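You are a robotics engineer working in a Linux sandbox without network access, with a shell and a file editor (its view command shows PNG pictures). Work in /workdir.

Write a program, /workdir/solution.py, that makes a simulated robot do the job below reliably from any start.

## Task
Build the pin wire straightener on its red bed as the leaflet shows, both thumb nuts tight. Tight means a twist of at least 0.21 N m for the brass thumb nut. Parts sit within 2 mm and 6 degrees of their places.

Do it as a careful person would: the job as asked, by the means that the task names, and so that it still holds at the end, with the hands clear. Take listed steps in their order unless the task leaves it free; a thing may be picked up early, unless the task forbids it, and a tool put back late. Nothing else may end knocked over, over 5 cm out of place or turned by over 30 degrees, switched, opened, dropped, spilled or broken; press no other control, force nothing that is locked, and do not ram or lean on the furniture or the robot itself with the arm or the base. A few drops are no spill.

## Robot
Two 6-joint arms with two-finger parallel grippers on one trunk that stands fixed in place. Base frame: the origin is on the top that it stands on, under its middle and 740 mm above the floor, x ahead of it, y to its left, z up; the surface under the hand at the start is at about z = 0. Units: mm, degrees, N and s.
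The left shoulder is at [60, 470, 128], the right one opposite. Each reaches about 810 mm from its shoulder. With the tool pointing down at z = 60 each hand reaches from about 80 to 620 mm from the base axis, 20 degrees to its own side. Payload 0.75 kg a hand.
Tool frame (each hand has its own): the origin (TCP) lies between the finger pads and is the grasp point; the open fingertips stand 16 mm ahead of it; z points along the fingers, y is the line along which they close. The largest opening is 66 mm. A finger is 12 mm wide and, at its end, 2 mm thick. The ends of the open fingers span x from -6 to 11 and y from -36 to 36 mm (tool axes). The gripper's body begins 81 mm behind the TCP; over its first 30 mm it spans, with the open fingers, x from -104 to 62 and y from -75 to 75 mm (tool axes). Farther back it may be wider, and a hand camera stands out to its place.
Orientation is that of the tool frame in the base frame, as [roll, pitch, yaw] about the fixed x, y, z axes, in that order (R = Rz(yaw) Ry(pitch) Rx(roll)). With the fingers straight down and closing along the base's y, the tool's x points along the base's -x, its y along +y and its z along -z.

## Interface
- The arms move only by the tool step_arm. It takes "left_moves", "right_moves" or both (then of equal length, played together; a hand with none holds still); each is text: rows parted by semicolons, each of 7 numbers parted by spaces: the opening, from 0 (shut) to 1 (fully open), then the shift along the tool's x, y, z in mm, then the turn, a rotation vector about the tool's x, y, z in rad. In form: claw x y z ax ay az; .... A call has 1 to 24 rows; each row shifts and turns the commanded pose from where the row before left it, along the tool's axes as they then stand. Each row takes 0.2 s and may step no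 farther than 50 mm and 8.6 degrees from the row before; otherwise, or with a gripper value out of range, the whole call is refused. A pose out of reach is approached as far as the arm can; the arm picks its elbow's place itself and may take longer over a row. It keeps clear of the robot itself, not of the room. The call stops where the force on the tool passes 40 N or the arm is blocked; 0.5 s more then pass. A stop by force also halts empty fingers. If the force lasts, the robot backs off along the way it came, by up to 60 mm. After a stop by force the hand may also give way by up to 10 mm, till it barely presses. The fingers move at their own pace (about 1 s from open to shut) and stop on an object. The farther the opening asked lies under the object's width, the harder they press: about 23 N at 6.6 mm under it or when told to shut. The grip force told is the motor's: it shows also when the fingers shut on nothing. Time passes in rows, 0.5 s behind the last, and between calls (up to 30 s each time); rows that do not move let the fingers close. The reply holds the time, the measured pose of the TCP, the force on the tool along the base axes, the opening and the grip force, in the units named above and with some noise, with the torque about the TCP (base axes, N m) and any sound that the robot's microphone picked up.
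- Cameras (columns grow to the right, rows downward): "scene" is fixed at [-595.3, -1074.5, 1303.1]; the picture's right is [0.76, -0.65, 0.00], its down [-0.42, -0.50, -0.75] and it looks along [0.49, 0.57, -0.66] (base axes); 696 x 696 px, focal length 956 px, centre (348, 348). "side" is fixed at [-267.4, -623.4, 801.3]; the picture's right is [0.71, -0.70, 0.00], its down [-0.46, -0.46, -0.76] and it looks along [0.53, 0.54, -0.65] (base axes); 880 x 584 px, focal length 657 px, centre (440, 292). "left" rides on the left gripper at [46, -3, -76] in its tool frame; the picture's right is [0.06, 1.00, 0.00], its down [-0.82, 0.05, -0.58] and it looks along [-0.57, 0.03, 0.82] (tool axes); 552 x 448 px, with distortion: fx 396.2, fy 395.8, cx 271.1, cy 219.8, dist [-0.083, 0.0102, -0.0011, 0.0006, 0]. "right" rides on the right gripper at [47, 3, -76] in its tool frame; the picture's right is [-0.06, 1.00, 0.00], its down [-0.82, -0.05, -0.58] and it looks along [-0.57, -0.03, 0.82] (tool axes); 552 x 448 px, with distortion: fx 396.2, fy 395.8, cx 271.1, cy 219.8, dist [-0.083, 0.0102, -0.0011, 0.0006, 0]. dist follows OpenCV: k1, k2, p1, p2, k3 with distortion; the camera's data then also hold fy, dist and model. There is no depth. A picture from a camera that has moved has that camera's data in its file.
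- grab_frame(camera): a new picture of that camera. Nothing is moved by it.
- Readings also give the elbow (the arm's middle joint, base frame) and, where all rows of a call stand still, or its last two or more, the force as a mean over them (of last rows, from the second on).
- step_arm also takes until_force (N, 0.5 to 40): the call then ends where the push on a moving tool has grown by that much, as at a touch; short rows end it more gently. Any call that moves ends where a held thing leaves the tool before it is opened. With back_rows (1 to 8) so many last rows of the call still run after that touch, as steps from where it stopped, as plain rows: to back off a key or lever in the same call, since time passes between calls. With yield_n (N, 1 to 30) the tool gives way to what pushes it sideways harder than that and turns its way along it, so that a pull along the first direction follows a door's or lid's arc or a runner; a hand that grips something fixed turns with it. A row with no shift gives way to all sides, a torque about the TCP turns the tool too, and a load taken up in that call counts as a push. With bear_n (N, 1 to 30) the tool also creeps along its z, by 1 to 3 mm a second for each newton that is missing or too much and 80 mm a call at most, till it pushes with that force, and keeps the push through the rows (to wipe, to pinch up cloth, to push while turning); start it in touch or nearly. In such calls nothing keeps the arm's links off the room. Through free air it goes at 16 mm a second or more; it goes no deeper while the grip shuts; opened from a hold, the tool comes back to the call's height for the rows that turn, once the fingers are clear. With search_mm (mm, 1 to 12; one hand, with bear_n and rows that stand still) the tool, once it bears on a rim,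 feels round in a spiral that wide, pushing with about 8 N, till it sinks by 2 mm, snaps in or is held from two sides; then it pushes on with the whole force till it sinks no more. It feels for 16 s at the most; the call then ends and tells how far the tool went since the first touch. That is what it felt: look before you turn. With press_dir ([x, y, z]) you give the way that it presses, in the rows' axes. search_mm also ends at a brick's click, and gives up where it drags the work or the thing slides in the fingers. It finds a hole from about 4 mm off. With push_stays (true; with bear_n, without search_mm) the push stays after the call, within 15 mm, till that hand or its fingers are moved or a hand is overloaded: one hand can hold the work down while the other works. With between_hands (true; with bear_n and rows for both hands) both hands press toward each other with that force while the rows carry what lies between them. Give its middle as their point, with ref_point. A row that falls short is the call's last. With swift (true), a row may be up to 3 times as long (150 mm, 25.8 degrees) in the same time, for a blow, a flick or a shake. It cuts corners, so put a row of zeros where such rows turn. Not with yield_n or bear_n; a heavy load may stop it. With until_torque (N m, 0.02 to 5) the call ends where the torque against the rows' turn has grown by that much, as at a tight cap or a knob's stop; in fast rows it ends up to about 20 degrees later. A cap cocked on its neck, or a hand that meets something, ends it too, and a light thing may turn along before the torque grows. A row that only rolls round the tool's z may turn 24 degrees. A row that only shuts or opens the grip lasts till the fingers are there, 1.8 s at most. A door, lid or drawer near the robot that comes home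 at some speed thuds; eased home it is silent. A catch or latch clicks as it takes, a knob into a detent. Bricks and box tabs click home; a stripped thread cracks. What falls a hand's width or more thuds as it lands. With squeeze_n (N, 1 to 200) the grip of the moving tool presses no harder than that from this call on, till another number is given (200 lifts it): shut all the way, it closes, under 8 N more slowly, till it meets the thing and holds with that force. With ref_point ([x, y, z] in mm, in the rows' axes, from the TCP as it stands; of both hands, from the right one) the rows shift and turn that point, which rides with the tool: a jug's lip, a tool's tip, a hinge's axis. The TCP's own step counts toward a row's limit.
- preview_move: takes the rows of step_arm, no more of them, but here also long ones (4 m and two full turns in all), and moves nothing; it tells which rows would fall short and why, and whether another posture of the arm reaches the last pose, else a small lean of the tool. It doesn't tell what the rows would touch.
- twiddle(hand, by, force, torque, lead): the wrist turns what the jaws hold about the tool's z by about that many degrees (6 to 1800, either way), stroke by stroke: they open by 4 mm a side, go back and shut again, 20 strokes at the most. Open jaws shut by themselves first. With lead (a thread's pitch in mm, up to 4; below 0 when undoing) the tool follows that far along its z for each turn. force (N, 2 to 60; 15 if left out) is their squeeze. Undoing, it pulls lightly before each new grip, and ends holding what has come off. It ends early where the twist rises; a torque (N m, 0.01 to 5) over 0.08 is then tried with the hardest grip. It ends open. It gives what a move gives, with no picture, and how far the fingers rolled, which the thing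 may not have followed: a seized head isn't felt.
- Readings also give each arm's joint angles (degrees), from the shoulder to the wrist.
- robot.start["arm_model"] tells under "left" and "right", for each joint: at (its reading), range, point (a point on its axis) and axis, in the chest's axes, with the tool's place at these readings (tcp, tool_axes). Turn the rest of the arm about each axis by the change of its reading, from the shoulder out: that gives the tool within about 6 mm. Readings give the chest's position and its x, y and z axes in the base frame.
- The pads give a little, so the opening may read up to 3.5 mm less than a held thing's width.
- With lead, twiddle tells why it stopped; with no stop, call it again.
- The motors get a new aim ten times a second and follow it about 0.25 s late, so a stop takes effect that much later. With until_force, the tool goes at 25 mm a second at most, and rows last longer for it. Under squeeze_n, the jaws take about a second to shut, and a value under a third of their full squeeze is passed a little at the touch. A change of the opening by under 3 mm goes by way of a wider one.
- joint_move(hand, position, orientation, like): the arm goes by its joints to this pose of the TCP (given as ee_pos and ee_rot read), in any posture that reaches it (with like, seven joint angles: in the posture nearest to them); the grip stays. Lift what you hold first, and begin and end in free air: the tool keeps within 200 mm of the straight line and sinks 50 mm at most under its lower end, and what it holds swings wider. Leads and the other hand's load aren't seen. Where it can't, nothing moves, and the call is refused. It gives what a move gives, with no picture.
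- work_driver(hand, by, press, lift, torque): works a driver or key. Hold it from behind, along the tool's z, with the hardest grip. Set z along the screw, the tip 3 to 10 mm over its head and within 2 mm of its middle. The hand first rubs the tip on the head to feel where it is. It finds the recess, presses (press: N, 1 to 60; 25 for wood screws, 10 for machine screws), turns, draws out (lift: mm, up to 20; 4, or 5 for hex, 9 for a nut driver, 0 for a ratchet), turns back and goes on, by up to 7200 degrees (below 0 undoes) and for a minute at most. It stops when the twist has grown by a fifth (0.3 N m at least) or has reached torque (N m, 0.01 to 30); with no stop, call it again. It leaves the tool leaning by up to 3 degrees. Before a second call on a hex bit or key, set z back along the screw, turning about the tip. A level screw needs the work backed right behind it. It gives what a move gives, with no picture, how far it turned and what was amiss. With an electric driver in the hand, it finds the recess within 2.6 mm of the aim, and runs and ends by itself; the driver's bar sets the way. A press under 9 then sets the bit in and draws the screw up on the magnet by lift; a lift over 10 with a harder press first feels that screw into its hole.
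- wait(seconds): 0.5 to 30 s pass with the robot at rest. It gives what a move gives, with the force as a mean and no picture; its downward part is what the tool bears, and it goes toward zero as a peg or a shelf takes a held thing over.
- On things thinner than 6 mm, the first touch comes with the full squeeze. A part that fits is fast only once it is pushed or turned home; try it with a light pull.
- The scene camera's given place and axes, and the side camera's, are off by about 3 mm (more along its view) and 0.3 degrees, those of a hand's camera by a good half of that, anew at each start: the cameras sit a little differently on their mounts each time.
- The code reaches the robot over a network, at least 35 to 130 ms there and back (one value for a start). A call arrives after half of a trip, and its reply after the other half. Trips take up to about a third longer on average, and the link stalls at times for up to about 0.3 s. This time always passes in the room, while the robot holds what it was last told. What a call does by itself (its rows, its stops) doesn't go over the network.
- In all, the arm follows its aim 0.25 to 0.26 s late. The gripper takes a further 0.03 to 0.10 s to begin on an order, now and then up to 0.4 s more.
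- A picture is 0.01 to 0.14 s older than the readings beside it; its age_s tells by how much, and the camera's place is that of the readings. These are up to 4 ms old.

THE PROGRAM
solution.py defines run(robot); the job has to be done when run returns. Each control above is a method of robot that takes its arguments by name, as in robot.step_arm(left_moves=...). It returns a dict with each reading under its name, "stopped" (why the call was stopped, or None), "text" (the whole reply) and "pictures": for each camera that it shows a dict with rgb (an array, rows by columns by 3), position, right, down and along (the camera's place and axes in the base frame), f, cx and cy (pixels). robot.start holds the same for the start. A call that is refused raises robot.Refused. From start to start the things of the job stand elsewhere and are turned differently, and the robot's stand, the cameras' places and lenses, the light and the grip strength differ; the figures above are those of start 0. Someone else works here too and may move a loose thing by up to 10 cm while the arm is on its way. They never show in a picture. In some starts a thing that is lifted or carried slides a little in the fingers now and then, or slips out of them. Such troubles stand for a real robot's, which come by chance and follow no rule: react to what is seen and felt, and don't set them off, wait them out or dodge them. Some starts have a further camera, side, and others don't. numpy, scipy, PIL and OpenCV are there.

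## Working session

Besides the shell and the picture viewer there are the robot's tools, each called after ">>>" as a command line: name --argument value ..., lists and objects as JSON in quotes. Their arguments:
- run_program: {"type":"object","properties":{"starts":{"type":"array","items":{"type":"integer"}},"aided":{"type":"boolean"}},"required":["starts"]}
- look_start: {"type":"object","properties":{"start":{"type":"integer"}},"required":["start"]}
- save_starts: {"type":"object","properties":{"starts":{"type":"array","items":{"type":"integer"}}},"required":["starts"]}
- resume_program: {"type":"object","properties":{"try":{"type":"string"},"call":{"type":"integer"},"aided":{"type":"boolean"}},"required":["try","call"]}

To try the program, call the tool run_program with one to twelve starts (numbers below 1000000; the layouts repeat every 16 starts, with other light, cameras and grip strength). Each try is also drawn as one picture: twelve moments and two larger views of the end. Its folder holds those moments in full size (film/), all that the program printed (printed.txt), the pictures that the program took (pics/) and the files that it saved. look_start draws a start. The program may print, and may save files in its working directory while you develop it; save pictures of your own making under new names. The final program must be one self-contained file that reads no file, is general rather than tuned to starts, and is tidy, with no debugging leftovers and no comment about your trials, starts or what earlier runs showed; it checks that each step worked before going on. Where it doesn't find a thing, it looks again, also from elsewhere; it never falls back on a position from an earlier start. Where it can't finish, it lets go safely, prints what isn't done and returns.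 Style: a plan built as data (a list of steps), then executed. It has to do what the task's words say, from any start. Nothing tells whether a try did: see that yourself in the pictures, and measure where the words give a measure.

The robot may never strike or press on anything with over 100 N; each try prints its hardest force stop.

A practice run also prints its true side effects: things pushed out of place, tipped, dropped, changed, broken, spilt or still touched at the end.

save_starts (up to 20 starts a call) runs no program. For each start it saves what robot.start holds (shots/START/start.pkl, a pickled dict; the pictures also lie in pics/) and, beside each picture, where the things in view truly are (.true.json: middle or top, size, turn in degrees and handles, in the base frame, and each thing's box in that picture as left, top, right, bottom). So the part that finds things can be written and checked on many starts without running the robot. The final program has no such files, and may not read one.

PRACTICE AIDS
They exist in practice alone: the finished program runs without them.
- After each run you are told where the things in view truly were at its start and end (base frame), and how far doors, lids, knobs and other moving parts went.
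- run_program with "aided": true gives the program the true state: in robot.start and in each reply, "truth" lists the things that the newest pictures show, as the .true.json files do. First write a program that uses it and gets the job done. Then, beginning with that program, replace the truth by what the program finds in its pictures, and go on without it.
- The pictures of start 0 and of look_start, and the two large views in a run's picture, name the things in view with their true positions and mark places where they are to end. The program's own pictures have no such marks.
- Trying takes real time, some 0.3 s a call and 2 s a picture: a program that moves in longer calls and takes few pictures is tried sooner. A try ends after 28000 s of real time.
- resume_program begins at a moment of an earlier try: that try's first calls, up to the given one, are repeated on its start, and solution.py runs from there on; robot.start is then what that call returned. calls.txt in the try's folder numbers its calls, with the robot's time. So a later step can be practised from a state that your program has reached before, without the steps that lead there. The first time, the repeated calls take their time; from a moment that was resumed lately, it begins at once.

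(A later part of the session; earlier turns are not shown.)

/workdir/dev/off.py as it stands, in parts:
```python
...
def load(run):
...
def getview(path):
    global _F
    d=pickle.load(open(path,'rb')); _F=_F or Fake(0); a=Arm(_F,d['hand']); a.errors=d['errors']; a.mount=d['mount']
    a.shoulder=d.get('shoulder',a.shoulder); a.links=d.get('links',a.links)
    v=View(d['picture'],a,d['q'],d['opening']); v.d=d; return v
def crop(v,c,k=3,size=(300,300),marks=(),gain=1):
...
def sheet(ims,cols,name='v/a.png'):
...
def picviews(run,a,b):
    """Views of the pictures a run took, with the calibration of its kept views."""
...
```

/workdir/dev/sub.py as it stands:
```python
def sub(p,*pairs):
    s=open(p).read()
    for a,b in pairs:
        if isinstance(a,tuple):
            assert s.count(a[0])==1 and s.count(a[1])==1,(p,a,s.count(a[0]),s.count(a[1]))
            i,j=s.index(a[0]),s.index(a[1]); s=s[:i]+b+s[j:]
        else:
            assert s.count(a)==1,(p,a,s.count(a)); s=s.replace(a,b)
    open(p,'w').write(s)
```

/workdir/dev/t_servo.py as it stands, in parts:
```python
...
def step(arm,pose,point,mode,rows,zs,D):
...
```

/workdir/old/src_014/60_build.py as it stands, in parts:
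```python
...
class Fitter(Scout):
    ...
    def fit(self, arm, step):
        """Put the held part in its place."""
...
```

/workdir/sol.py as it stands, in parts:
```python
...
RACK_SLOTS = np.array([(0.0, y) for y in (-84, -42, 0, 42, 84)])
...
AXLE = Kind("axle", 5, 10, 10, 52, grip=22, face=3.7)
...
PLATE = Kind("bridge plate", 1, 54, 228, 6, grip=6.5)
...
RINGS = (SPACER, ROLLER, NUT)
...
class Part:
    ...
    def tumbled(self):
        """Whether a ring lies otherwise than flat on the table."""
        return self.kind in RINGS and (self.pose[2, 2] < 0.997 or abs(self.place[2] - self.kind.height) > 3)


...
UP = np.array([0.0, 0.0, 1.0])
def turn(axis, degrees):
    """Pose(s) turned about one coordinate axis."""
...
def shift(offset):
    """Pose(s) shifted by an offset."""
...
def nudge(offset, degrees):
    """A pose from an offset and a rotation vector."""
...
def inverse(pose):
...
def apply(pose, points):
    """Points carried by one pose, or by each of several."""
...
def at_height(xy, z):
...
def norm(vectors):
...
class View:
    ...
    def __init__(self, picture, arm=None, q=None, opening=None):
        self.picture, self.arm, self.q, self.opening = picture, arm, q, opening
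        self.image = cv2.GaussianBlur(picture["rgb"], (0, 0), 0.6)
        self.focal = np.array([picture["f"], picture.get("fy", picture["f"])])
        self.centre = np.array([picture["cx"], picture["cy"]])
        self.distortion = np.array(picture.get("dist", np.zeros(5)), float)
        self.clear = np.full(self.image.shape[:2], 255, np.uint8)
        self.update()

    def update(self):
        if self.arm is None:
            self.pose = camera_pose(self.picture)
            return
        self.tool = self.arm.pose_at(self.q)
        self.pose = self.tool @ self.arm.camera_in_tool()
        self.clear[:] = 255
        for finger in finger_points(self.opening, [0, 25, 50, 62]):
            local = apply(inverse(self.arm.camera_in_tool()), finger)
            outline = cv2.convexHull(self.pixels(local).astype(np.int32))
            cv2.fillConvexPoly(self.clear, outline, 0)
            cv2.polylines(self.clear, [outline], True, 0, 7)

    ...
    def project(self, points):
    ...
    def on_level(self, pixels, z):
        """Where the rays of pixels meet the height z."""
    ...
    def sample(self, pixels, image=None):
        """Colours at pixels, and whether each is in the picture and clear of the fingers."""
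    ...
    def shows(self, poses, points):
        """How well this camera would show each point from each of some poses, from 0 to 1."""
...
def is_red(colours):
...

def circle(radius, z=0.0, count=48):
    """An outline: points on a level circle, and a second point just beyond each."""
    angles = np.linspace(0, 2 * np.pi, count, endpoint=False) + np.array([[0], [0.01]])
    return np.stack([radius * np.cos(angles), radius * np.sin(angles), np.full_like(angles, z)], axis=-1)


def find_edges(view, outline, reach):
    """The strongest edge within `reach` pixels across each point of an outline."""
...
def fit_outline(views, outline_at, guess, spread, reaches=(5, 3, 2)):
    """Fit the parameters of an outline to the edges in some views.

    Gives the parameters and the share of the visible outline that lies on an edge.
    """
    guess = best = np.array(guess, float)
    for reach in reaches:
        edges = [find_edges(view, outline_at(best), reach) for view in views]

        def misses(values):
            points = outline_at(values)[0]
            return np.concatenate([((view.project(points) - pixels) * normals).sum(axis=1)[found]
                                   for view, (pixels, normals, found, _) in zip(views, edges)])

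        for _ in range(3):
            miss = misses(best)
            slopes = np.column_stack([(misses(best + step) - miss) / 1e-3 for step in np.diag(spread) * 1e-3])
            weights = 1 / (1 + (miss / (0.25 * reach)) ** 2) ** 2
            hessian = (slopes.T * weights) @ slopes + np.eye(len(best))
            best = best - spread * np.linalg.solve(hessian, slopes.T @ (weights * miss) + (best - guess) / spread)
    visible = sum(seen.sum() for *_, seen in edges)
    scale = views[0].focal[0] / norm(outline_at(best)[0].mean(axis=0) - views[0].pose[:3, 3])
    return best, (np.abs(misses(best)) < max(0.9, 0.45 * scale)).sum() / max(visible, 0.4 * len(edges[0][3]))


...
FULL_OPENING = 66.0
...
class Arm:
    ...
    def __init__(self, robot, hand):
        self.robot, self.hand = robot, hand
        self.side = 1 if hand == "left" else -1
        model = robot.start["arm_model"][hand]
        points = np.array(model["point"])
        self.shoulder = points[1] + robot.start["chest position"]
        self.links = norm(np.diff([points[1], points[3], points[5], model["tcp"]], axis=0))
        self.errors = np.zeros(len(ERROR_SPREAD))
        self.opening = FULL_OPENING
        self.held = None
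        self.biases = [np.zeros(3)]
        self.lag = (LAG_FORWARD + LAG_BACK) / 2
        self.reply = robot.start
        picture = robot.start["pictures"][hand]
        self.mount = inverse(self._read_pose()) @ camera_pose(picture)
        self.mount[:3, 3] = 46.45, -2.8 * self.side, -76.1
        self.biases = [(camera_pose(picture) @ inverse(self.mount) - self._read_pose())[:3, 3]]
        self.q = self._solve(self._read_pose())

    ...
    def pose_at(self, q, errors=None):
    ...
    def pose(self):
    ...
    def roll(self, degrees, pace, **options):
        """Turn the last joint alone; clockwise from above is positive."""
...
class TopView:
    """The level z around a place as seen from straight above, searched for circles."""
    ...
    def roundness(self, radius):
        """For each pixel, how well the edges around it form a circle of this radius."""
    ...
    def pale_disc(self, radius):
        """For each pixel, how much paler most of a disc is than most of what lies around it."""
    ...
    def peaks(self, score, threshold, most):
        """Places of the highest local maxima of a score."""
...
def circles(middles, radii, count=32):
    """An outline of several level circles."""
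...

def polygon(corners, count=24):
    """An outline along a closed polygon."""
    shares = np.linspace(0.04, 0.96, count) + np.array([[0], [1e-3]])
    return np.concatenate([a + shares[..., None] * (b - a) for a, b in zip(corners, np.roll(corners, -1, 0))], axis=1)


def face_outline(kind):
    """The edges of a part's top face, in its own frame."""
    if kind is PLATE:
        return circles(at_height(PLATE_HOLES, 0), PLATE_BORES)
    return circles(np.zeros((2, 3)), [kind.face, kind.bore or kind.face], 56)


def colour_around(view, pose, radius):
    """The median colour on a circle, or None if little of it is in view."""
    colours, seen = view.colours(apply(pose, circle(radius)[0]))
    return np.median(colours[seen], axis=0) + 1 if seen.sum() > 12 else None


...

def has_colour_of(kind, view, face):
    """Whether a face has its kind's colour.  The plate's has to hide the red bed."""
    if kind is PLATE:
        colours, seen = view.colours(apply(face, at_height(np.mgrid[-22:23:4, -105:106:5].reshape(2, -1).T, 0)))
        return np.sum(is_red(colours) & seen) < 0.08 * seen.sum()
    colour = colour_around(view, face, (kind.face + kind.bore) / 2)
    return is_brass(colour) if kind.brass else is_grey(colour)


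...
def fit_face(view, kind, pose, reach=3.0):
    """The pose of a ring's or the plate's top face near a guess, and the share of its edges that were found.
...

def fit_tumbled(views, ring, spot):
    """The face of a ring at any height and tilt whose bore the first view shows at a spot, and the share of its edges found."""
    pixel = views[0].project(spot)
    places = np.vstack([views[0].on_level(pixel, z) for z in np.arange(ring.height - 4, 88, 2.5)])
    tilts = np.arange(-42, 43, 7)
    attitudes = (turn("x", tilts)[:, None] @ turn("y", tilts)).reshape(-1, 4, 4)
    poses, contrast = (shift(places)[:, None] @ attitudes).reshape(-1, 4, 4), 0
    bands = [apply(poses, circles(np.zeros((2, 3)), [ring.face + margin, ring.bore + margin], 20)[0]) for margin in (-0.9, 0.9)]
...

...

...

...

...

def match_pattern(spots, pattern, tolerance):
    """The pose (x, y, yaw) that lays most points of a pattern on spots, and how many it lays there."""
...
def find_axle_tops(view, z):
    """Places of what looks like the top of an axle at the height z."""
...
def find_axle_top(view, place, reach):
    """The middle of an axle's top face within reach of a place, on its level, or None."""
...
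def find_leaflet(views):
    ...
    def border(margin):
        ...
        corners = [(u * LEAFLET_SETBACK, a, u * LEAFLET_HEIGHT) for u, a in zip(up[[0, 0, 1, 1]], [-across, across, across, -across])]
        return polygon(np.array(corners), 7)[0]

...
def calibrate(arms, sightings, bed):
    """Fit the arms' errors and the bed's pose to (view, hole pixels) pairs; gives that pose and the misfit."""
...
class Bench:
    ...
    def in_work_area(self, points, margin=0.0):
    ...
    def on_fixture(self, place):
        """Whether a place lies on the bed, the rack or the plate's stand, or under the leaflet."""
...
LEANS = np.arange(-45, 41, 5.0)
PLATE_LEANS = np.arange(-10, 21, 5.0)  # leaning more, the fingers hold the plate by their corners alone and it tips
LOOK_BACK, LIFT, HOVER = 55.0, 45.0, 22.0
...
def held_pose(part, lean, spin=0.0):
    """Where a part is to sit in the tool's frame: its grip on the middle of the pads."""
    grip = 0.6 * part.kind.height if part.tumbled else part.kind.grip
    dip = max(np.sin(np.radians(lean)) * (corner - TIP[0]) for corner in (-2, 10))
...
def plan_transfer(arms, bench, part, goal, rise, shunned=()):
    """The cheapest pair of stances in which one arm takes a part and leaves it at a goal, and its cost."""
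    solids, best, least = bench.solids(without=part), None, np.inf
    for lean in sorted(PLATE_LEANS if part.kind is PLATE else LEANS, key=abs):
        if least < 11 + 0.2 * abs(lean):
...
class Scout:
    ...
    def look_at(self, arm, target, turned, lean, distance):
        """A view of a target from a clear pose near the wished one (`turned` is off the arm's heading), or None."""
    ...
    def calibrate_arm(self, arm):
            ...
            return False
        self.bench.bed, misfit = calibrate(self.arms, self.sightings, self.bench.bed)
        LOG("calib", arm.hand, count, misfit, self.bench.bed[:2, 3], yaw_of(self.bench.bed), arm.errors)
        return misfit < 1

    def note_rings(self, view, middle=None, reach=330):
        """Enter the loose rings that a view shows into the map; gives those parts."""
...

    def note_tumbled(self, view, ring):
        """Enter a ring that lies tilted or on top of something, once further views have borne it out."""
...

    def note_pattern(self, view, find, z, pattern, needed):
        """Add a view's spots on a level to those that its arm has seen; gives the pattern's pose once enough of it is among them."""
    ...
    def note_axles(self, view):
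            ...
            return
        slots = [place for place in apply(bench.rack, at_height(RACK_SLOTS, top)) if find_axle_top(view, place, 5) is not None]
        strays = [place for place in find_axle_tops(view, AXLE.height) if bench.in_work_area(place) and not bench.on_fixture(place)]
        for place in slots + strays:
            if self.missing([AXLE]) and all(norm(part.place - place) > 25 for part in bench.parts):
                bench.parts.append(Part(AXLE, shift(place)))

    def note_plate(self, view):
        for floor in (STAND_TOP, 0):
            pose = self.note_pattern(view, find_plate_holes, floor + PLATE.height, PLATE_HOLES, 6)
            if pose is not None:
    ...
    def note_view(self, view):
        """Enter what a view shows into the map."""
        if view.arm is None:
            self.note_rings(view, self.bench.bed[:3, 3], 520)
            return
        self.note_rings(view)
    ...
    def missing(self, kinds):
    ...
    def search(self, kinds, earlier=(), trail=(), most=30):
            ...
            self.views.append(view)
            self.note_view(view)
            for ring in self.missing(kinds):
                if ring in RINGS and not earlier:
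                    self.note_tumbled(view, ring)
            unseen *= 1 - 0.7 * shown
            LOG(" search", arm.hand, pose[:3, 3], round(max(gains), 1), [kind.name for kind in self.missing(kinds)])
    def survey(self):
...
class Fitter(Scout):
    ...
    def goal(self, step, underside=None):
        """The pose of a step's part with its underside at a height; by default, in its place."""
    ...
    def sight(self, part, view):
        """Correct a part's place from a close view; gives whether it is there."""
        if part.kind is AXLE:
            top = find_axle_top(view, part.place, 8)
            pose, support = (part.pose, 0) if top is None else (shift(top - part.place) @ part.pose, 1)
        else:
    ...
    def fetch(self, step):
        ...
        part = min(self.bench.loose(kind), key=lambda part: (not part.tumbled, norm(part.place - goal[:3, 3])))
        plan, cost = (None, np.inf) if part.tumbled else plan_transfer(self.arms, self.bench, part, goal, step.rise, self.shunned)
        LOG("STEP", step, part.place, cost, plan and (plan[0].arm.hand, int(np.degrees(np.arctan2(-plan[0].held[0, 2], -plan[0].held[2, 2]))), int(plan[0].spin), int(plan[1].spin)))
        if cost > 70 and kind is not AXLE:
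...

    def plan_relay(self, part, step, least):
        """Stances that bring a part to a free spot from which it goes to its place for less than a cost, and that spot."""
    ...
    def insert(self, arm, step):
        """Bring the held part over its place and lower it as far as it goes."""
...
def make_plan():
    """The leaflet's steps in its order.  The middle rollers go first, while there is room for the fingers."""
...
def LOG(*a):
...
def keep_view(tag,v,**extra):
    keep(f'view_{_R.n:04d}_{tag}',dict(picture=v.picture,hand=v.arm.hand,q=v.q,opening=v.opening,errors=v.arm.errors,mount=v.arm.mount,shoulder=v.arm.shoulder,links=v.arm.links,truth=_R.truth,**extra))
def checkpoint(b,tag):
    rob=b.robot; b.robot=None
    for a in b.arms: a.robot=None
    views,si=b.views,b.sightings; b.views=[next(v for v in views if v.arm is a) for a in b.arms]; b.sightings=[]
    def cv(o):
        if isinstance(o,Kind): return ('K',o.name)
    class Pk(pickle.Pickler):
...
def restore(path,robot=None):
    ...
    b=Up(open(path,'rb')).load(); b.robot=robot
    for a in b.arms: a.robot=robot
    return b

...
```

View /workdir/v/a.png

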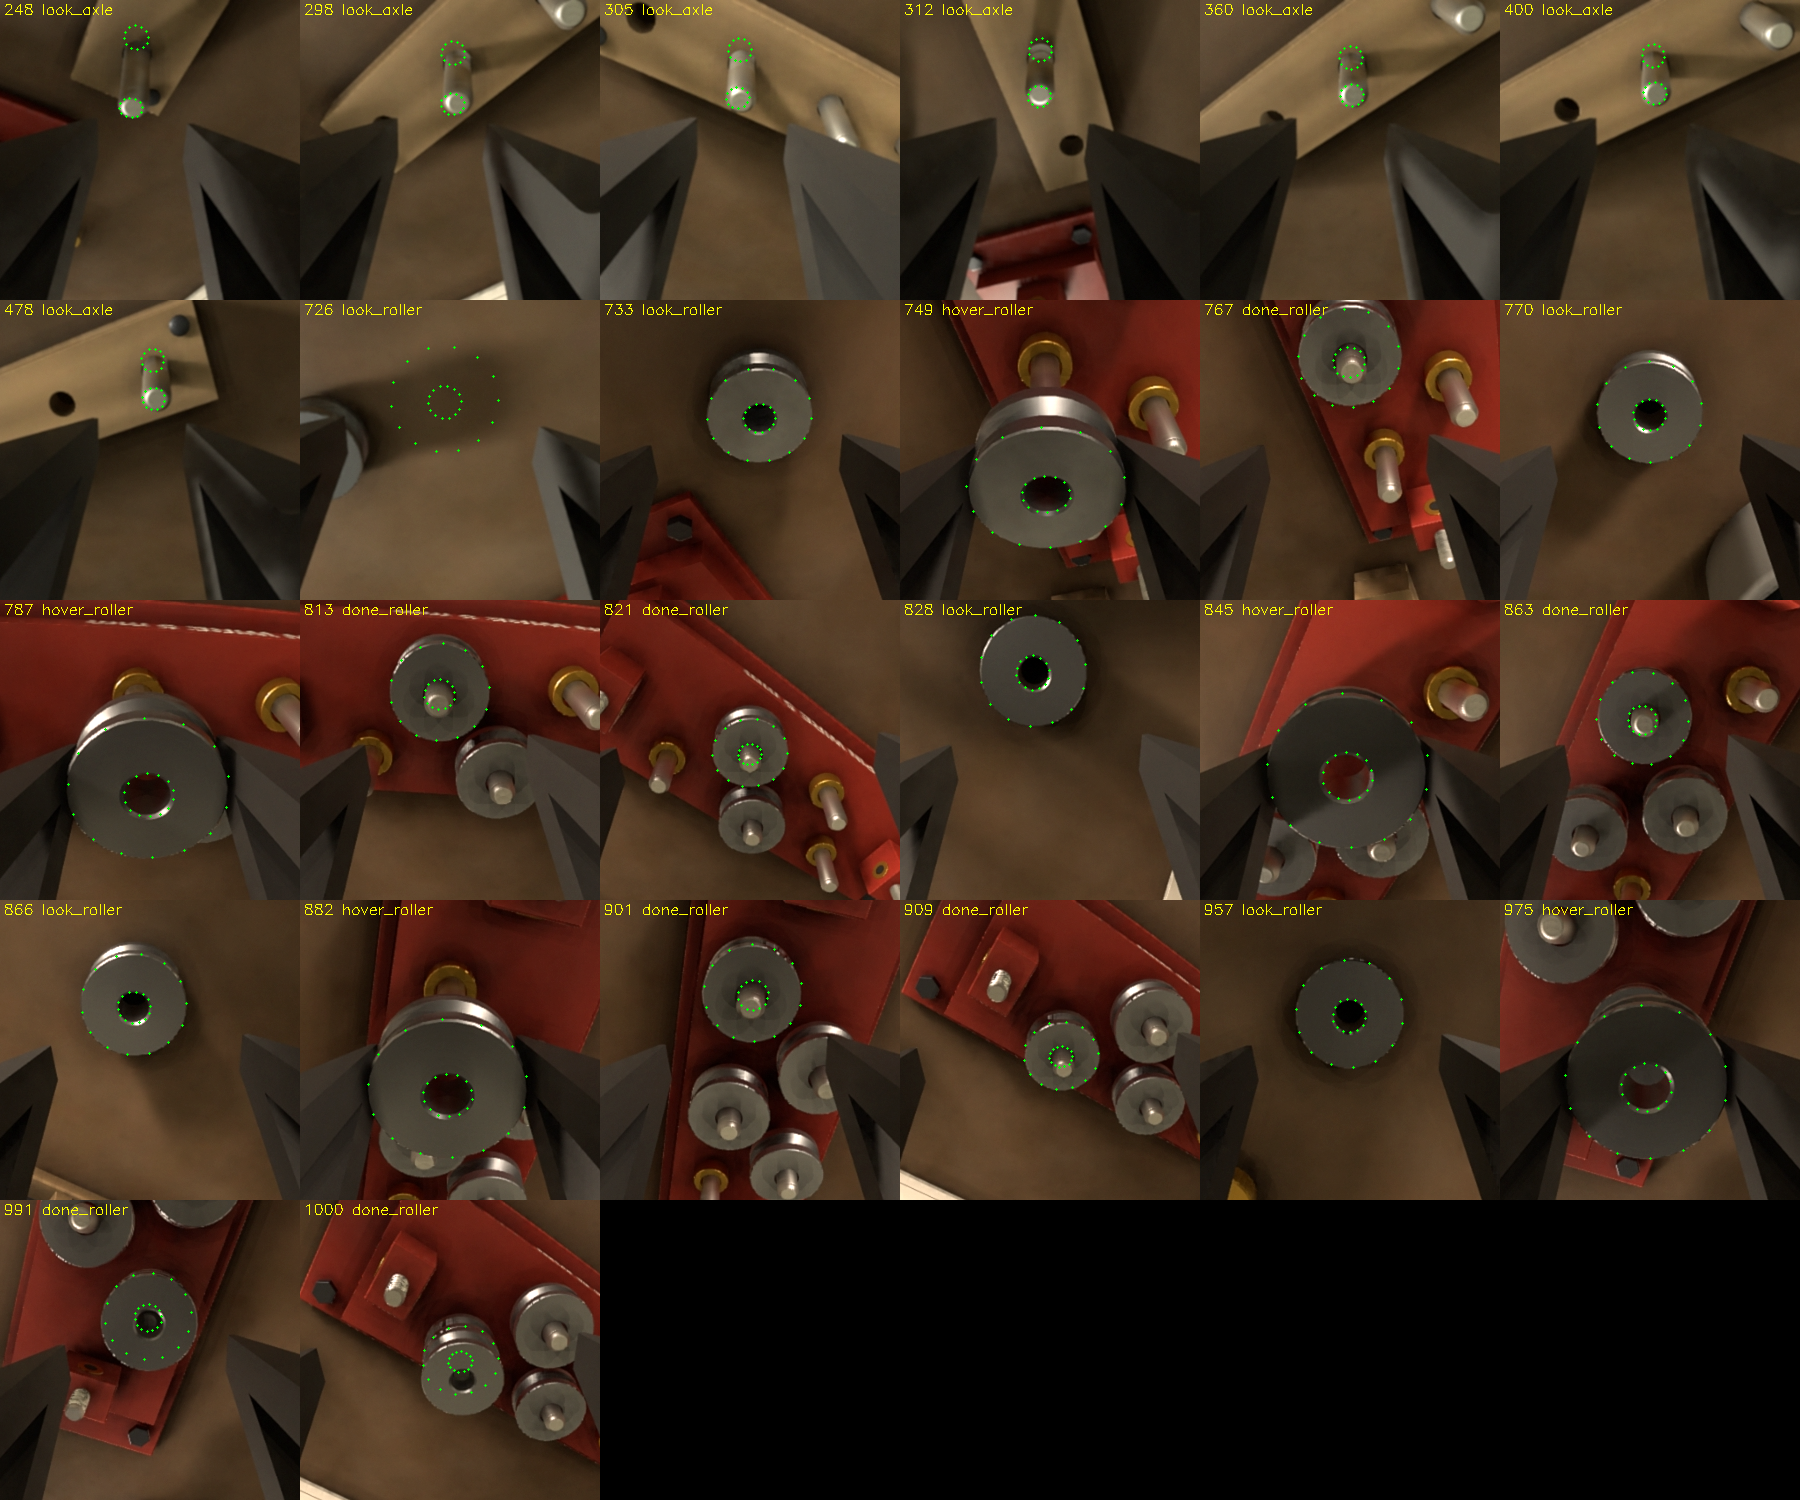

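```bash
cd /tmp/w; cat > c.py <<'E'
import sys; sys.path.insert(0,'/workdir/dev')
from off import *
def r(c): c=np.array(c,float); return np.stack([c[...,1]/c[...,0],c[...,2]/c[...,1]],-1)
D={}
for run in sorted(glob.glob('/workdir/runs/01[456]_*')):
    for f in sorted(glob.glob(run+'/view_*')):
        tag=f.split('/')[-1][10:-4]
        if not tag.startswith(('look','done')): continue
        v=getview(f); kind=next(k for k in(AXLE,PLATE)+RINGS if k.name in tag); P=v.d['part']
        d=D.setdefault((run[-7:],v.arm.hand),{})
        if kind is AXLE:
            top=TopView(v,P[2,3],P[:3,3],14,0.6); pk=top.peaks(top.pale_disc(AXLE.face),0.12,1)
            if not len(pk) or norm(pk[0]-P[:3,3])>4: continue
            c=colour_around(v,shift(pk[0]),2)
        elif kind is PLATE: c=colour_around(v,P,12)
        else:
            if fit_face(v,kind,P)[1]<0.5: continue
            c=colour_around(v,P,(kind.face+kind.bore)/2)
        if c is not None: d.setdefault(kind.name,[]).append(c)
        m=cv2.erode((v.clear==0).astype(np.uint8),np.ones((41,41)))>0
        d.setdefault('finger',[]).append(np.median(v.image[m],axis=0)+1)
        if tag.startswith('look') and kind in RINGS: d.setdefault('table',[]).append(np.median(v.image[v.clear>0],axis=0)+1)
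pickle.dump(D,open('col.pkl','wb'))
for k,d in D.items():
    if k[0][-2:] in ('64','66','72','75','78','79','58','61','48','50','36','33','39','41','55'):
        print(k[0][-2:],k[1][0],' '.join(f"{n[:3]} {np.median(r(d[n]),0)[0]:.2f} {r(d[n])[:,1].min():.2f}-{r(d[n])[:,1].max():.2f}" for n in('finger','table','axle','roller','spacer','bridge plate') if n in d))
E
python3 c.py
```

```text
33 l fin 0.89 0.80-0.88 tab 0.80 0.74-0.80 axl 1.01 0.88-0.95 spa 0.79 0.34-0.48
33 r fin 1.00 0.90-1.00 tab 0.84 0.77-0.80 rol 1.07 1.00-1.04 spa 0.80 0.35-0.36 bri 1.10 1.08-1.08
36 l fin 0.89 0.71-0.87 tab 0.81 0.72-0.78 axl 1.02 0.86-0.92 rol 1.04 0.93-1.03 spa 0.79 0.33-0.59
36 r fin 1.00 0.88-0.95 tab 0.80 0.71-0.75 rol 1.03 0.91-0.94 bri 1.06 0.99-0.99
39 l fin 0.86 0.88-0.88 axl 0.99 0.88-0.88
41 l fin 1.06 0.94-0.94 axl 1.08 0.91-0.91
48 l fin 0.92 0.76-0.92 tab 0.85 0.75-0.81 axl 1.04 0.91-0.98 rol 1.07 0.98-0.99 spa 0.81 0.37-0.48
48 r fin 0.99 0.83-0.94 tab 0.84 0.72-0.75 rol 1.05 0.94-0.98 bri 1.07 0.98-0.99
50 l fin 0.89 0.75-0.92 tab 0.81 0.73-0.80 axl 1.00 0.88-0.92 rol 1.03 0.91-0.99 spa 0.78 0.34-0.44
50 r fin 0.93 0.82-0.90 tab 0.82 0.73-0.74 rol 1.01 0.91-0.97 bri 1.02 0.92-0.95
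55 l fin 0.90 0.75-0.90 tab 0.82 0.76-0.80 axl 1.03 0.88-0.96 spa 0.80 0.37-0.51
55 r fin 0.96 0.88-0.98 tab 0.83 0.72-0.78 rol 1.06 0.96-1.03 spa 0.80 0.33-0.36 bri 1.08 1.01-1.05
58 l fin 0.85 0.82-0.92 tab 0.83 0.75-0.82 axl 1.01 0.92-0.95 spa 0.78 0.39-0.53
58 r fin 0.96 0.90-0.97 tab 0.81 0.75-0.84 rol 1.03 0.98-1.01 spa 0.78 0.36-0.38 bri 1.06 1.06-1.06
61 l fin 0.93 0.81-0.97 tab 0.83 0.74-0.91 axl 1.02 0.92-0.96 rol 1.04 0.96-1.03 spa 0.80 0.36-0.41 bri 1.06 1.07-1.08
61 r fin 1.00 1.00-1.00 bri 1.10 1.06-1.06
64 l fin 0.88 0.62-0.85 tab 0.77 0.65-0.69 axl 0.96 0.81-0.88 spa 0.74 0.25-0.36
64 r fin 0.85 0.69-0.85 tab 0.71 0.61-0.68 rol 0.91 0.80-0.86
66 l fin 0.91 0.83-0.98 tab 0.83 0.75-0.85 axl 1.02 0.91-0.97 rol 1.04 0.95-1.01 spa 0.79 0.36-0.45 bri 1.07 1.06-1.07
66 r fin 1.04 0.96-1.06 tab 0.86 0.79-0.81 rol 1.08 1.01-1.04 bri 1.15 1.10-1.10
72 l fin 0.91 0.90-0.90 axl 0.98 0.89-0.89
72 r 
75 l fin 0.91 0.74-0.90 tab 0.80 0.71-0.79 axl 1.02 0.86-0.92 spa 0.79 0.34-0.45
75 r fin 0.86 0.81-0.90 tab 0.76 0.66-0.72 rol 0.96 0.88-0.91 spa 0.72 0.31-0.32 bri 0.97 0.92-0.96
78 l fin 0.97 0.83-0.97 tab 0.88 0.78-0.87 axl 1.09 0.93-0.97 spa 0.84 0.40-0.49
78 r fin 1.09 0.95-1.06 tab 0.90 0.78-0.93 rol 1.15 1.00-1.10 spa 0.87 0.39-0.41 bri 1.19 1.11-1.11
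79 l fin 1.00 0.82-0.93 tab 0.87 0.74-0.83 axl 1.07 0.89-0.95 rol 1.11 0.98-1.01 spa 0.83 0.35-0.48
79 r fin 0.98 0.88-0.95 tab 0.80 0.73-0.80 rol 1.04 0.92-0.96 spa 0.79 0.37-0.37 bri 1.05 0.97-0.99
```

```bash
cd /tmp/w; cat > l.py <<'E'
import sys; sys.path.insert(0,'/workdir/dev')
from off import *
V=picviews('016_start72',255,999); P=np.array([369.,63,5]); ims=[]
for v in V:
    c=v.project(P)
    if 0<c[0]<552 and 0<c[1]<448:
        im=crop(v,c,1.6,(300,300),gain=1.3); cv2.putText(im,f'{v.n} {norm(P-v.pose[:3,3]):.0f}',(3,14),0,0.5,(255,255,0),1); ims.append(im)
print(len(V),len(ims)); sheet(ims[:10],5)
E
python3 l.py; ls /workdir/runs/016_start72/film
```

```text
12 8
00_0s.png
01_14s.png
02_36s.png
03_58s.png
04_81s.png
05_135s.png
06_177s.png
07_221s.png
08_279s.png
09_337s.png
10_424s.png
11_519s.png
```

View /workdir/v/a.png

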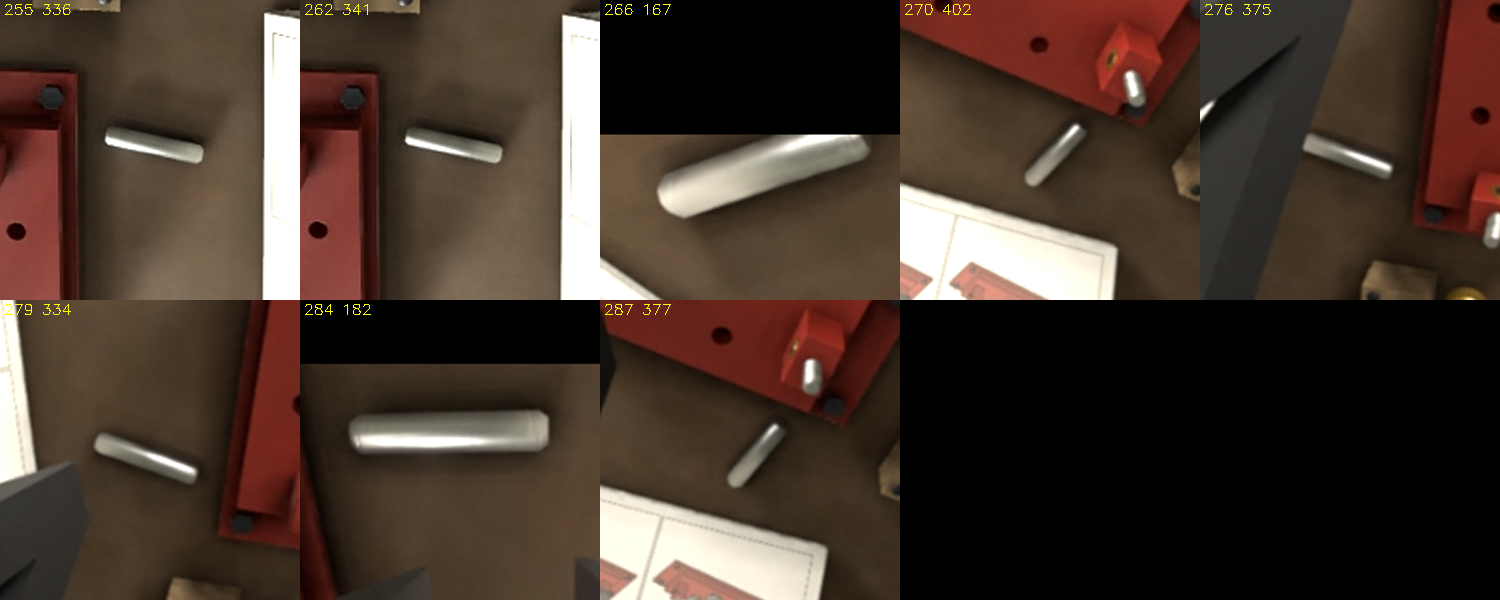

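```bash
cd /workdir
python3 - <<'E'
import sys; sys.path.insert(0,'dev')
from sub import sub
sub('src/10_core.py',
('''        """Whether a ring lies otherwise than flat on the table."""
        return self.kind in RINGS and (self.pose[2, 2] < 0.997 or abs(self.place[2] - self.kind.height) > 3)
''','''        """Whether an axle has fallen over, or a ring lies otherwise than flat on the table."""
        if self.kind is AXLE:
            return self.pose[2, 2] < 0.9
        return self.kind in RINGS and (self.pose[2, 2] < 0.997 or abs(self.place[2] - self.kind.height) > 3)
'''))
sub('src/15_view.py',
('''        self.clear = np.full(self.image.shape[:2], 255, np.uint8)
''','''        self.clear = np.full(self.image.shape[:2], 255, np.uint8)
        self.tint = np.ones(3)  # the table's colour in this camera
'''),
('''        self.tool = self.arm.pose_at(self.q)
''','''        self.tool, self.tint = self.arm.pose_at(self.q), self.arm.tint
'''),
('''def circle(radius''','''def table_tint(views, bed):
    """The colour that the table around the bed has in some views of one camera."""
    grid = apply(bed, at_height(np.mgrid[-200:160:10, -250:251:10].reshape(2, -1).T, 0))
    colours = np.vstack([colours[seen & ~is_red(colours)] + 1 for colours, seen in (view.colours(grid) for view in views)])
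    return np.median(colours / colours[:, 1:2], axis=0) if len(colours) else np.ones(3)


def circle(radius'''),
(('''    """Fit the parameters of an outline to the edges in some views.''','''        for _ in range(3):
            miss = misses(best)'''),'''    """Fit the parameters of an outline, or of one outline for each view, to the edges in some views.

    Gives the parameters and the share of the visible outline that lies on an edge.
    """
    def outlines(values):
        outline = outline_at(values)
        return outline if outline.ndim == 4 else [outline] * len(views)

    guess = best = np.array(guess, float)
    for reach in reaches:
        edges = [find_edges(view, outline, reach) for view, outline in zip(views, outlines(best))]

        def misses(values):
            return np.concatenate([((view.project(outline[0]) - pixels) * normals).sum(axis=1)[found]
                                   for view, outline, (pixels, normals, found, _) in zip(views, outlines(values), edges)])

'''),
("norm(outline_at(best)[0].mean(axis=0)","norm(outlines(best)[0][0].mean(axis=0)"))
sub('src/20_arm.py',
('''        self.opening = FULL_OPENING
        self.held = None
''','''        self.tint = np.ones(3)
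        self.opening = FULL_OPENING
        self.held = None
'''))
sub('src/35_find.py',
(('def polygon(','def face_outline'),'''def segments(starts, ends, count):
    """An outline along some straight lines."""
    shares = np.linspace(0.04, 0.96, count) + np.array([[0], [1e-3]])
    return np.concatenate([a + shares[..., None] * np.subtract(b, a) for a, b in zip(starts, ends)], axis=1)


'''),
(('def colour_around','def has_colour_of'),'''def axle_outline(view, middle, margin=0.0):
    """The sides and ends that a view shows of an axle, in the frame of its middle."""
    x, y, z = apply(inverse(middle), view.pose[:3, 3])
    radius, half = AXLE.width / 2 + margin, AXLE.height / 2 + margin
    sides = np.array([(0, radius, half - 2), (0, -radius, half - 2)])
    ends = np.array([(-np.sign(z * end - half ** 2) * AXLE.face, 1.5, end) for end in (half, -half)])
    outline = np.concatenate([segments(sides, sides * [1, 1, -1], 24), segments(ends, ends * [1, -1, 1], 8)], axis=1)
    return apply(turn("z", np.degrees(np.arctan2(y, x))), outline)


def colour_around(view, pose, radius):
    """The median colour on a circle as a share of the table's, or None if little of it is in view."""
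    colours, seen = view.colours(apply(pose, circle(radius)[0]))
    return (np.median(colours[seen], axis=0) + 1) / view.tint if seen.sum() > 12 else None


def is_brass(colour):
    return colour is not None and colour[2] < 0.78 * colour[1] and colour[1] > 0.75 * colour[0]


def is_grey(colour):
    return colour is not None and colour[2] > 1.05 * colour[1] and colour[1] > 1.05 * colour[0]


'''),
(('def fit_tumbled','def match_pattern'),'''def fit_tumbled(views, kind, guess):
    """Fit a ring's face or an axle's middle, at any height and tilt, that the first view shows about like a guess.

    Gives that pose and the share of its edges that were found.
    """
    def outline(view, margin):
        if kind is AXLE:
            return axle_outline(view, guess, margin)
        return circles(np.zeros((2, 3)), [kind.face + margin, kind.bore + margin], 20 if margin else 56)

    pixel, tilts = views[0].project(guess[:3, 3]), np.arange(-42, 43, 7)
    places = np.vstack([views[0].on_level(pixel, z) for z in np.arange(min(kind.height, kind.width / 2) - 4, 88, 2.5)])
    attitudes = (guess @ turn("x", tilts)[:, None] @ turn("y", tilts)).reshape(-1, 4, 4)
    poses, contrast = (shift(places - guess[:3, 3])[:, None] @ attitudes).reshape(-1, 4, 4), 0
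    for view in views:
        tones = np.log(view.image + np.float32(12))
        (inner, seen), (outer, _) = (view.sample(view.project(apply(poses, outline(view, m)[0])), tones) for m in (-0.9, 0.9))
        contrast = contrast + (np.minimum(norm(inner - outer), 0.35) * seen).sum(axis=1)
    outlines = np.array([outline(view, 0) for view in views])
    return max((refit(views, outlines, pose, [3, 3, 5, 8, 8]) for pose in poses[np.argsort(-contrast)[:4]]), key=lambda fit: fit[1])


def refit(views, outlines, pose, spread, reaches=(3, 2, 2)):
    """Shift and tilt a round part's pose until its outlines fit; gives it and the share of the edges that were found."""
    def moved(v):
        return pose @ nudge(v[:3], [*v[3:], 0])

    values, support = fit_outline(views, lambda v: apply(moved(v), outlines), np.zeros(5), np.array(spread), reaches)
    return moved(values), support


def find_bores(view, ring):
    """Guesses, on some level, at the face of a ring however it lies: whatever could be its bore."""
    top = TopView(view, 30)
    return [shift(peak) for peak in top.peaks(top.roundness(ring.bore), 0.45, 40) if has_colour_of(ring, view, shift(peak))]


def find_bars(view):
    """Guesses at the middle of an axle that lies on its side: the pale bars of about its size."""
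    top, bars = TopView(view, AXLE.width / 2), []
    ridges = cv2.morphologyEx(top.paleness, cv2.MORPH_TOPHAT, cv2.getStructuringElement(cv2.MORPH_ELLIPSE, (15, 15)))
    for threshold in (0.2, 0.35, 0.6):
        mask = cv2.morphologyEx((ridges > threshold).astype(np.uint8), cv2.MORPH_OPEN, np.ones((2, 2)))
        for contour in cv2.findContours(mask, cv2.RETR_LIST, cv2.CHAIN_APPROX_SIMPLE)[0]:
            middle, sides, yaw = cv2.minAreaRect(top.grid[contour[:, 0, 1], contour[:, 0, 0], :2].astype(np.float32))
            bar = shift([*middle, AXLE.width / 2]) @ turn("z", yaw + 90 * (sides[1] > sides[0])) @ turn("y", -90)
            if (38 < max(sides) < 68 and 4 < min(sides) < 16 and is_grey(colour_around(view, shift(bar[:3, 3]), 2))
                    and all(norm((bar - other)[:3, 3]) > 3 for other in bars)):
                bars.append(bar)
    return bars


'''),
("        return polygon(np.array(corners), 7)[0]","        return segments(np.array(corners), np.roll(corners, -1, 0), 7)[0]"))
sub('src/50_survey.py',
('''        self.bench.bed, misfit = calibrate(self.arms, self.sightings, self.bench.bed)
''','''        self.bench.bed, misfit = calibrate(self.arms, self.sightings, self.bench.bed)
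        arm.tint = table_tint([view for view in self.views if view.arm is arm], self.bench.bed)
'''),
('''        if view.arm is None:
            self.note_rings(''','''        if view.arm is None:
            view.tint = table_tint([view], self.bench.bed)
            self.note_rings('''),
(('    def note_tumbled','    def note_pattern'),'''    def note_tumbled(self, view, kind):
        """Enter a fallen axle, or a ring that lies tilted or on top of something, once further views have borne it out."""
        def is_new(pose):
            pixel = view.project(pose[:3, 3])
            known = [apply(part.pose, -UP * depth) for part in self.bench.parts if part.kind is kind]
            return self.bench.in_work_area(pose[:3, 3]) and all(norm(view.on_level(pixel, p[2])[0] - p) > 9 for p in known)

        depth = AXLE.height / 2 if kind is AXLE else 0
        for guess in filter(is_new, find_bars(view) if kind is AXLE else find_bores(view, kind)):
            pose, support = fit_tumbled([view], kind, guess)
            LOG("  tumbled?", pose[:3, 3], pose[:3, 2], support)
            if support > 0.65 and is_new(pose):
                views = [view, *filter(None, (self.look_at(view.arm, pose[:3, 3], turned, 0, 180) for turned in (45, -45)))]
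                pose, support = fit_tumbled(views, kind, guess)
                LOG("  tumbled!", pose[:3, 3], pose[:3, 2], support, len(views))
                keep_view("tumbled_" + kind.name, views[-1], part=pose)
                if support > 0.6 and is_new(pose):
                    steepest = turn("z", np.degrees(np.arctan2(pose[2, 1], pose[2, 0])))
                    self.bench.parts.append(Part(kind, pose @ steepest @ shift(UP * depth)))
                    return

'''),
(('        slots = [place for place in apply(bench.rack','    def note_plate'),'''        slots = [place for place in apply(bench.rack, at_height(RACK_SLOTS, top)) if find_axle_top(view, place, 5) is not None]
        strays = [place for place in find_axle_tops(view, AXLE.height) if bench.in_work_area(place) and not bench.on_fixture(place)]
        for place in slots + strays:
            if self.missing([AXLE]) and all(norm((part.place - place)[:2]) > 25 for part in bench.parts):
                closer = self.look_at(view.arm, place, 0, 10, 170)
                if closer and find_axle_top(closer, place, 5) is not None:
                    bench.parts.append(Part(AXLE, shift(place)))

'''),
('''            self.note_view(view)
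            for ring in self.missing(kinds):
                if ring in RINGS and not earlier:
                    self.note_tumbled(view, ring)
''','''            if len(trail) and self.missing([AXLE]):
                self.note_tumbled(view, AXLE)
            self.note_view(view)
            for ring in self.missing(kinds):
                if len(trail) and ring in RINGS:
                    self.note_tumbled(view, ring)
'''))
sub('src/40_bench.py',
("    grip = 0.6 * part.kind.height if part.tumbled else part.kind.grip","    grip = min(part.kind.grip, 0.6 * part.kind.height) if part.tumbled else part.kind.grip"),
("PLATE_LEANS = ","FALLEN_LEANS = (-40.0, -45.0, -50.0, 55.0)  # a fallen axle is taken at a slant, so that a quarter turn stands it up\nPLATE_LEANS = "),
("    for lean in sorted(PLATE_LEANS if part.kind is PLATE else LEANS, key=abs):","    fallen = part.kind is AXLE and part.tumbled\n    for lean in sorted(PLATE_LEANS if part.kind is PLATE else FALLEN_LEANS if fallen else LEANS, key=abs):"))
sub('src/60_build.py',
('''        if part.kind is AXLE:
            top = find_axle_top(view, part.place, 8)
''','''        if part.kind is AXLE and part.tumbled:
            middle = part.pose @ shift(-UP * AXLE.height / 2)
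            middle, support = refit([view], axle_outline(view, middle), middle, [0.1, 4, 2, 3, 0.1], (9, 5, 3, 2))
            pose = middle @ shift(UP * AXLE.height / 2)
        elif part.kind is AXLE:
            top = find_axle_top(view, part.place, 8)
'''),
('''        plan, cost = (None, np.inf) if part.tumbled else plan_transfer(self.arms, self.bench, part, goal, step.rise, self.shunned)
''','''        if part.tumbled and kind is AXLE:
            self.choose_top(part, step)
        direct = kind is AXLE or not part.tumbled
        plan, cost = plan_transfer(self.arms, self.bench, part, goal, step.rise, self.shunned) if direct else (None, np.inf)
'''),
('''    def plan_relay(''','''    def choose_top(self, axle, step):
        """Take that end of a fallen axle for its top by which it is easier to stand up."""
        ends = [axle.pose, axle.pose @ shift(-UP * AXLE.height) @ turn("x", 180)]
        costs = [plan_transfer(self.arms, self.bench, axle, self.goal(step), step.rise, self.shunned)[1] for axle.pose in ends]
        axle.pose = ends[np.argmin(costs)]

    def plan_relay('''))
E
grep -n "polygon" src/*.py; ./build.sh dev/harness.py dev/t_all.py
python3 - <<'E'
import sys; sys.path.insert(0,'/workdir/dev')
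from sub import sub
sub('/workdir/dev/harness.py',("shoulder=v.arm.shoulder,","tint=v.arm.tint,shoulder=v.arm.shoulder,"),
("    for a in b.arms: a.robot=robot\n    return b","    for a in b.arms:\n        a.robot=robot\n        if not hasattr(a,'tint'): a.tint=np.array([1.22,1,.77])\n    return b"))
sub('/workdir/dev/off.py',("a.mount=d['mount']\n","a.mount=d['mount']; a.tint=d.get('tint',TINT.get((path.split('/')[-2],d['hand']),np.array([1.22,1,.77])))\n"),
("_F=None\n","_F=None\nimport os\nTINT=pickle.load(open('/workdir/dev/tint.pkl','rb')) if os.path.exists('/workdir/dev/tint.pkl') else {}\n"))
E
./build.sh dev/harness.py dev/t_all.py; cd /tmp/w; cat > c2.py <<'E'
import sys; sys.path.insert(0,'/workdir/dev')
from off import *
import sol
T={}; C=pickle.load(open('col.pkl','rb')); A={}
for run in sorted(glob.glob('/workdir/runs/01[456]_*')):
    run=run.split('/')[-1]
    ck=glob.glob(f'/workdir/runs/{run}/ck_*survey.pkl')
    if not ck: continue
    try: bed=sol.restore(ck[0]).bench.bed
    except Exception as e: continue
    V=picviews(run,1,95)
    for h in('left','right'):
        vs=[v for v in V if v.arm.hand==h][:11]
        if len(vs)<8: continue
        t=T[run,h]=table_tint(vs,bed)
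        for n,c in C.get((run[-7:],h),{}).items(): A.setdefault(n,[]).extend(np.array(c)/t)
pickle.dump(T,open('/workdir/dev/tint.pkl','wb'))
print(len(T),np.min(list(T.values()),0),np.max(list(T.values()),0))
for n,c in A.items():
    c=np.array(c); print(n,len(c),'g/r',np.percentile(c[:,1]/c[:,0],[0,1,50,99,100]),'b/g',np.percentile(c[:,2]/c[:,1],[0,1,50,99,100]))
E
python3 c2.py
```

```text
63 [1.06 1.   0.62] [1.39 1.   0.87]
axle 310 g/r [1.11 1.13 1.21 1.24 1.25] b/g [1.06 1.08 1.16 1.23 1.27]
finger 1064 g/r [0.85 0.93 1.13 1.24 1.27] b/g [0.9  0.96 1.15 1.33 1.37]
spacer 290 g/r [0.81 0.84 0.94 0.99 1.02] b/g [0.36 0.42 0.49 0.67 0.77]
table 364 g/r [0.8  0.86 0.99 1.09 1.11] b/g [0.89 0.91 1.   1.15 1.22]
thumb nut 104 g/r [0.92 0.92 0.96 1.01 1.03] b/g [0.42 0.43 0.49 0.59 0.59]
roller 292 g/r [1.19 1.22 1.27 1.3  1.31] b/g [1.18 1.19 1.3  1.37 1.39]
bridge plate 60 g/r [1.26 1.26 1.3  1.36 1.37] b/g [1.3  1.31 1.37 1.44 1.44]
```

```bash
cd /workdir; python3 - <<'E'
import sys; sys.path.insert(0,'dev')
from sub import sub
sub('src/35_find.py',("colour[2] < 0.78 * colour[1] and colour[1] > 0.75 * colour[0]","colour[2] < 0.8 * colour[1] and colour[1] > 0.72 * colour[0]"),
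("colour[2] > 1.05 * colour[1] and colour[1] > 1.05 * colour[0]","colour[2] > colour[1] > 1.06 * colour[0]"))
E
./build.sh dev/harness.py dev/t_all.py; cd /tmp/w; cat > l2.py <<'E'
import sys; sys.path.insert(0,'/workdir/dev')
from off import *
import sol
V=picviews('016_start72',240,999); P=np.array([369.,63,5]); good=[]
for v in V:
    t=time.process_time(); B=find_bars(v); o=[]
    for g in B:
        p,s=fit_tumbled([v],AXLE,g); o.append(f'{g[:2,3].round()}->{p[:3,3].round()} {s:.2f}')
        if norm(g[:3,3]-P)<15: good.append((v,g))
    print(v.n,v.arm.hand[0],bool(v.shows(v.pose[None],P[None])[0,0]>0),f'{time.process_time()-t:.1f}s',' | '.join(o))
v,g=good[0]; D={v.n:v for v in V}
for ns in((255,279,284),(255,270,287),(279,284,287)):
    vs=[D[n] for n in ns]; g=next(g for v,g in good if v.n==ns[0]); p,s=fit_tumbled(vs,AXLE,g); print(ns,p[:3,3],p[:3,2],s)
b=sol.restore(sorted(glob.glob('/workdir/runs/016_start72/ck_*trouble.pkl'))[0])
for a in b.arms: a.held=None
part=Part(AXLE,p@turn('z',np.degrees(np.arctan2(p[2,1],p[2,0])))@shift(UP*26)); b.bench.parts.append(part); b.shunned=[]
step=make_plan()[0]
for yaw in range(0,180,30):
  for xy in((0,0),(-170,60),(-120,-250),(50,30)):
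    q=Part(AXLE,shift(p[:3,3]+[*xy,0])@turn('z',yaw)@turn('y',-90)@shift(UP*26)); b.bench.parts[-1]=q
    t=time.process_time(); b.choose_top(q,step); plan,c=plan_transfer(b.arms,b.bench,q,b.goal(step),step.rise)
    print(yaw,xy,plan and (plan[0].arm.hand[0],int(round(np.degrees(np.arctan2(-plan[0].held[0,2],-plan[0].held[2,2])))),int(plan[0].spin),int(plan[0].cost),int(plan[1].cost)),f'{time.process_time()-t:.1f}',end=' ; ')
  print()
E
python3 l2.py
```

```text
242 l True 0.6s [372.  66.]->[371.  71.  15.] 0.89
246 l True 1.9s [496. 135.]->[329. 135.  84.] 0.39 | [329.  10.]->[313.  28.  24.] 0.69 | [532.  10.]->[338.  86.  86.] 0.80 | [388. 231.]->[387. 232.   6.] 0.82 | [719. 108.]->[419. 124.  83.] 0.41
249 l True 0.8s [372.  66.]->[371.  68.   8.] 0.97 | [ 140. -194.]->[ 180. -126.   61.] 0.92
252 l True 0.9s [372.  65.]->[371.  68.   7.] 1.00 | [ 370. -149.]->[359. -31.  48.] 0.62
255 l True 1.4s [372.  66.]->[371.  70.  15.] 0.94 | [479.  42.]->[457.  68.  61.] 0.40
259 l False 0.2s 
262 l True 0.8s [372.  66.]->[371.  70.  16.] 0.81
266 r True 1.2s [373.  69.]->[371.  69.   6.] 0.74 | [361. 307.]->[316. 134.  86.] 0.58
270 r True 1.7s [353. 284.]->[356. 288.   1.] 0.39 | [357. 242.]->[350. 236.  14.] 0.70 | [373.  68.]->[351.  55.  36.] 0.75 | [361. 247.]->[363. 251.   1.] 0.48
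273 r False 0.1s 
276 r True 1.1s [338. 254.]->[338. 241.  16.] 0.52 | [371.  68.]->[367.  62.  16.] 0.64
279 r True 3.2s [372.  69.]->[370.  68.   8.] 0.70 | [508.  18.]->[480.   5.  51.] 0.23 | [330. 395.]->[331. 396.   3.] 0.58 | [330. 344.]->[332. 338.   8.] 0.55 | [332. 291.]->[332. 295.   1.] 0.55 | [332. 244.]->[333. 249.   1.] 0.62
284 r True 0.9s [371.  69.]->[372.  61.  38.] 0.55 | [320. -58.]->[319. -59.   1.] 0.44
287 r True 1.2s [357. 282.]->[355. 283.   3.] 0.61 | [358. 235.]->[342. 219.  26.] 0.53 | [374.  68.]->[356.  63.  28.] 0.84 | [361. 287.]->[364. 291.   1.] 0.41
291 r False 1.5s [125. 121.]->[164.  96.  86.] 0.75 | [72. 77.]->[69. 77.  1.] 0.73 | [126. 119.]->[154. 102.  64.] 0.78 | [68. 77.]->[71. 76.  8.] 0.70
306 r False 0.2s 
(255, 279, 284) [370.63  67.01   6.54] [ 0.98 -0.18  0.01] 0.7552083333333334
(255, 270, 287) [371.29  67.04   6.09] [ 0.98 -0.16 -0.1 ] 0.8541666666666666
(279, 284, 287) [370.39  66.7    7.85] [ 0.98 -0.14 -0.12] 0.7135416666666666
0 (0, 0) ('l', 55, 187, 13, 7) 1.4 ; 0 (-170, 60) ('l', -45, 0, 12, 6) 2.1 ; 0 (-120, -250) None 1.7 ; 0 (50, 30) ('l', -50, 352, 15, 6) 1.2 ; 
30 (0, 0) ('r', -50, 352, 15, 5) 1.8 ; 30 (-170, 60) ('r', -50, 0, 12, 5) 2.0 ; 30 (-120, -250) ('r', 55, 180, 35, 6) 1.5 ; 30 (50, 30) ('l', -50, 15, 26, 6) 1.3 ; 
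60 (0, 0) ('r', -50, 0, 14, 5) 1.6 ; 60 (-170, 60) ('r', -50, 0, 13, 5) 2.7 ; 60 (-120, -250) None 0.7 ; 60 (50, 30) None 1.5 ; 
90 (0, 0) ('r', -50, 0, 11, 5) 1.6 ; 90 (-170, 60) ('r', -50, 0, 16, 5) 2.4 ; 90 (-120, -250) None 1.8 ; 90 (50, 30) None 0.9 ; 
120 (0, 0) ('l', -50, 7, 24, 6) 0.7 ; 120 (-170, 60) ('r', -50, 0, 11, 5) 1.2 ; 120 (-120, -250) None 1.8 ; 120 (50, 30) None 0.6 ; 
150 (0, 0) ('l', 55, 180, 14, 7) 1.5 ; 150 (-170, 60) ('l', 55, 180, 12, 7) 2.1 ; 150 (-120, -250) None 1.3 ; 150 (50, 30) None 0.5 ; 
```

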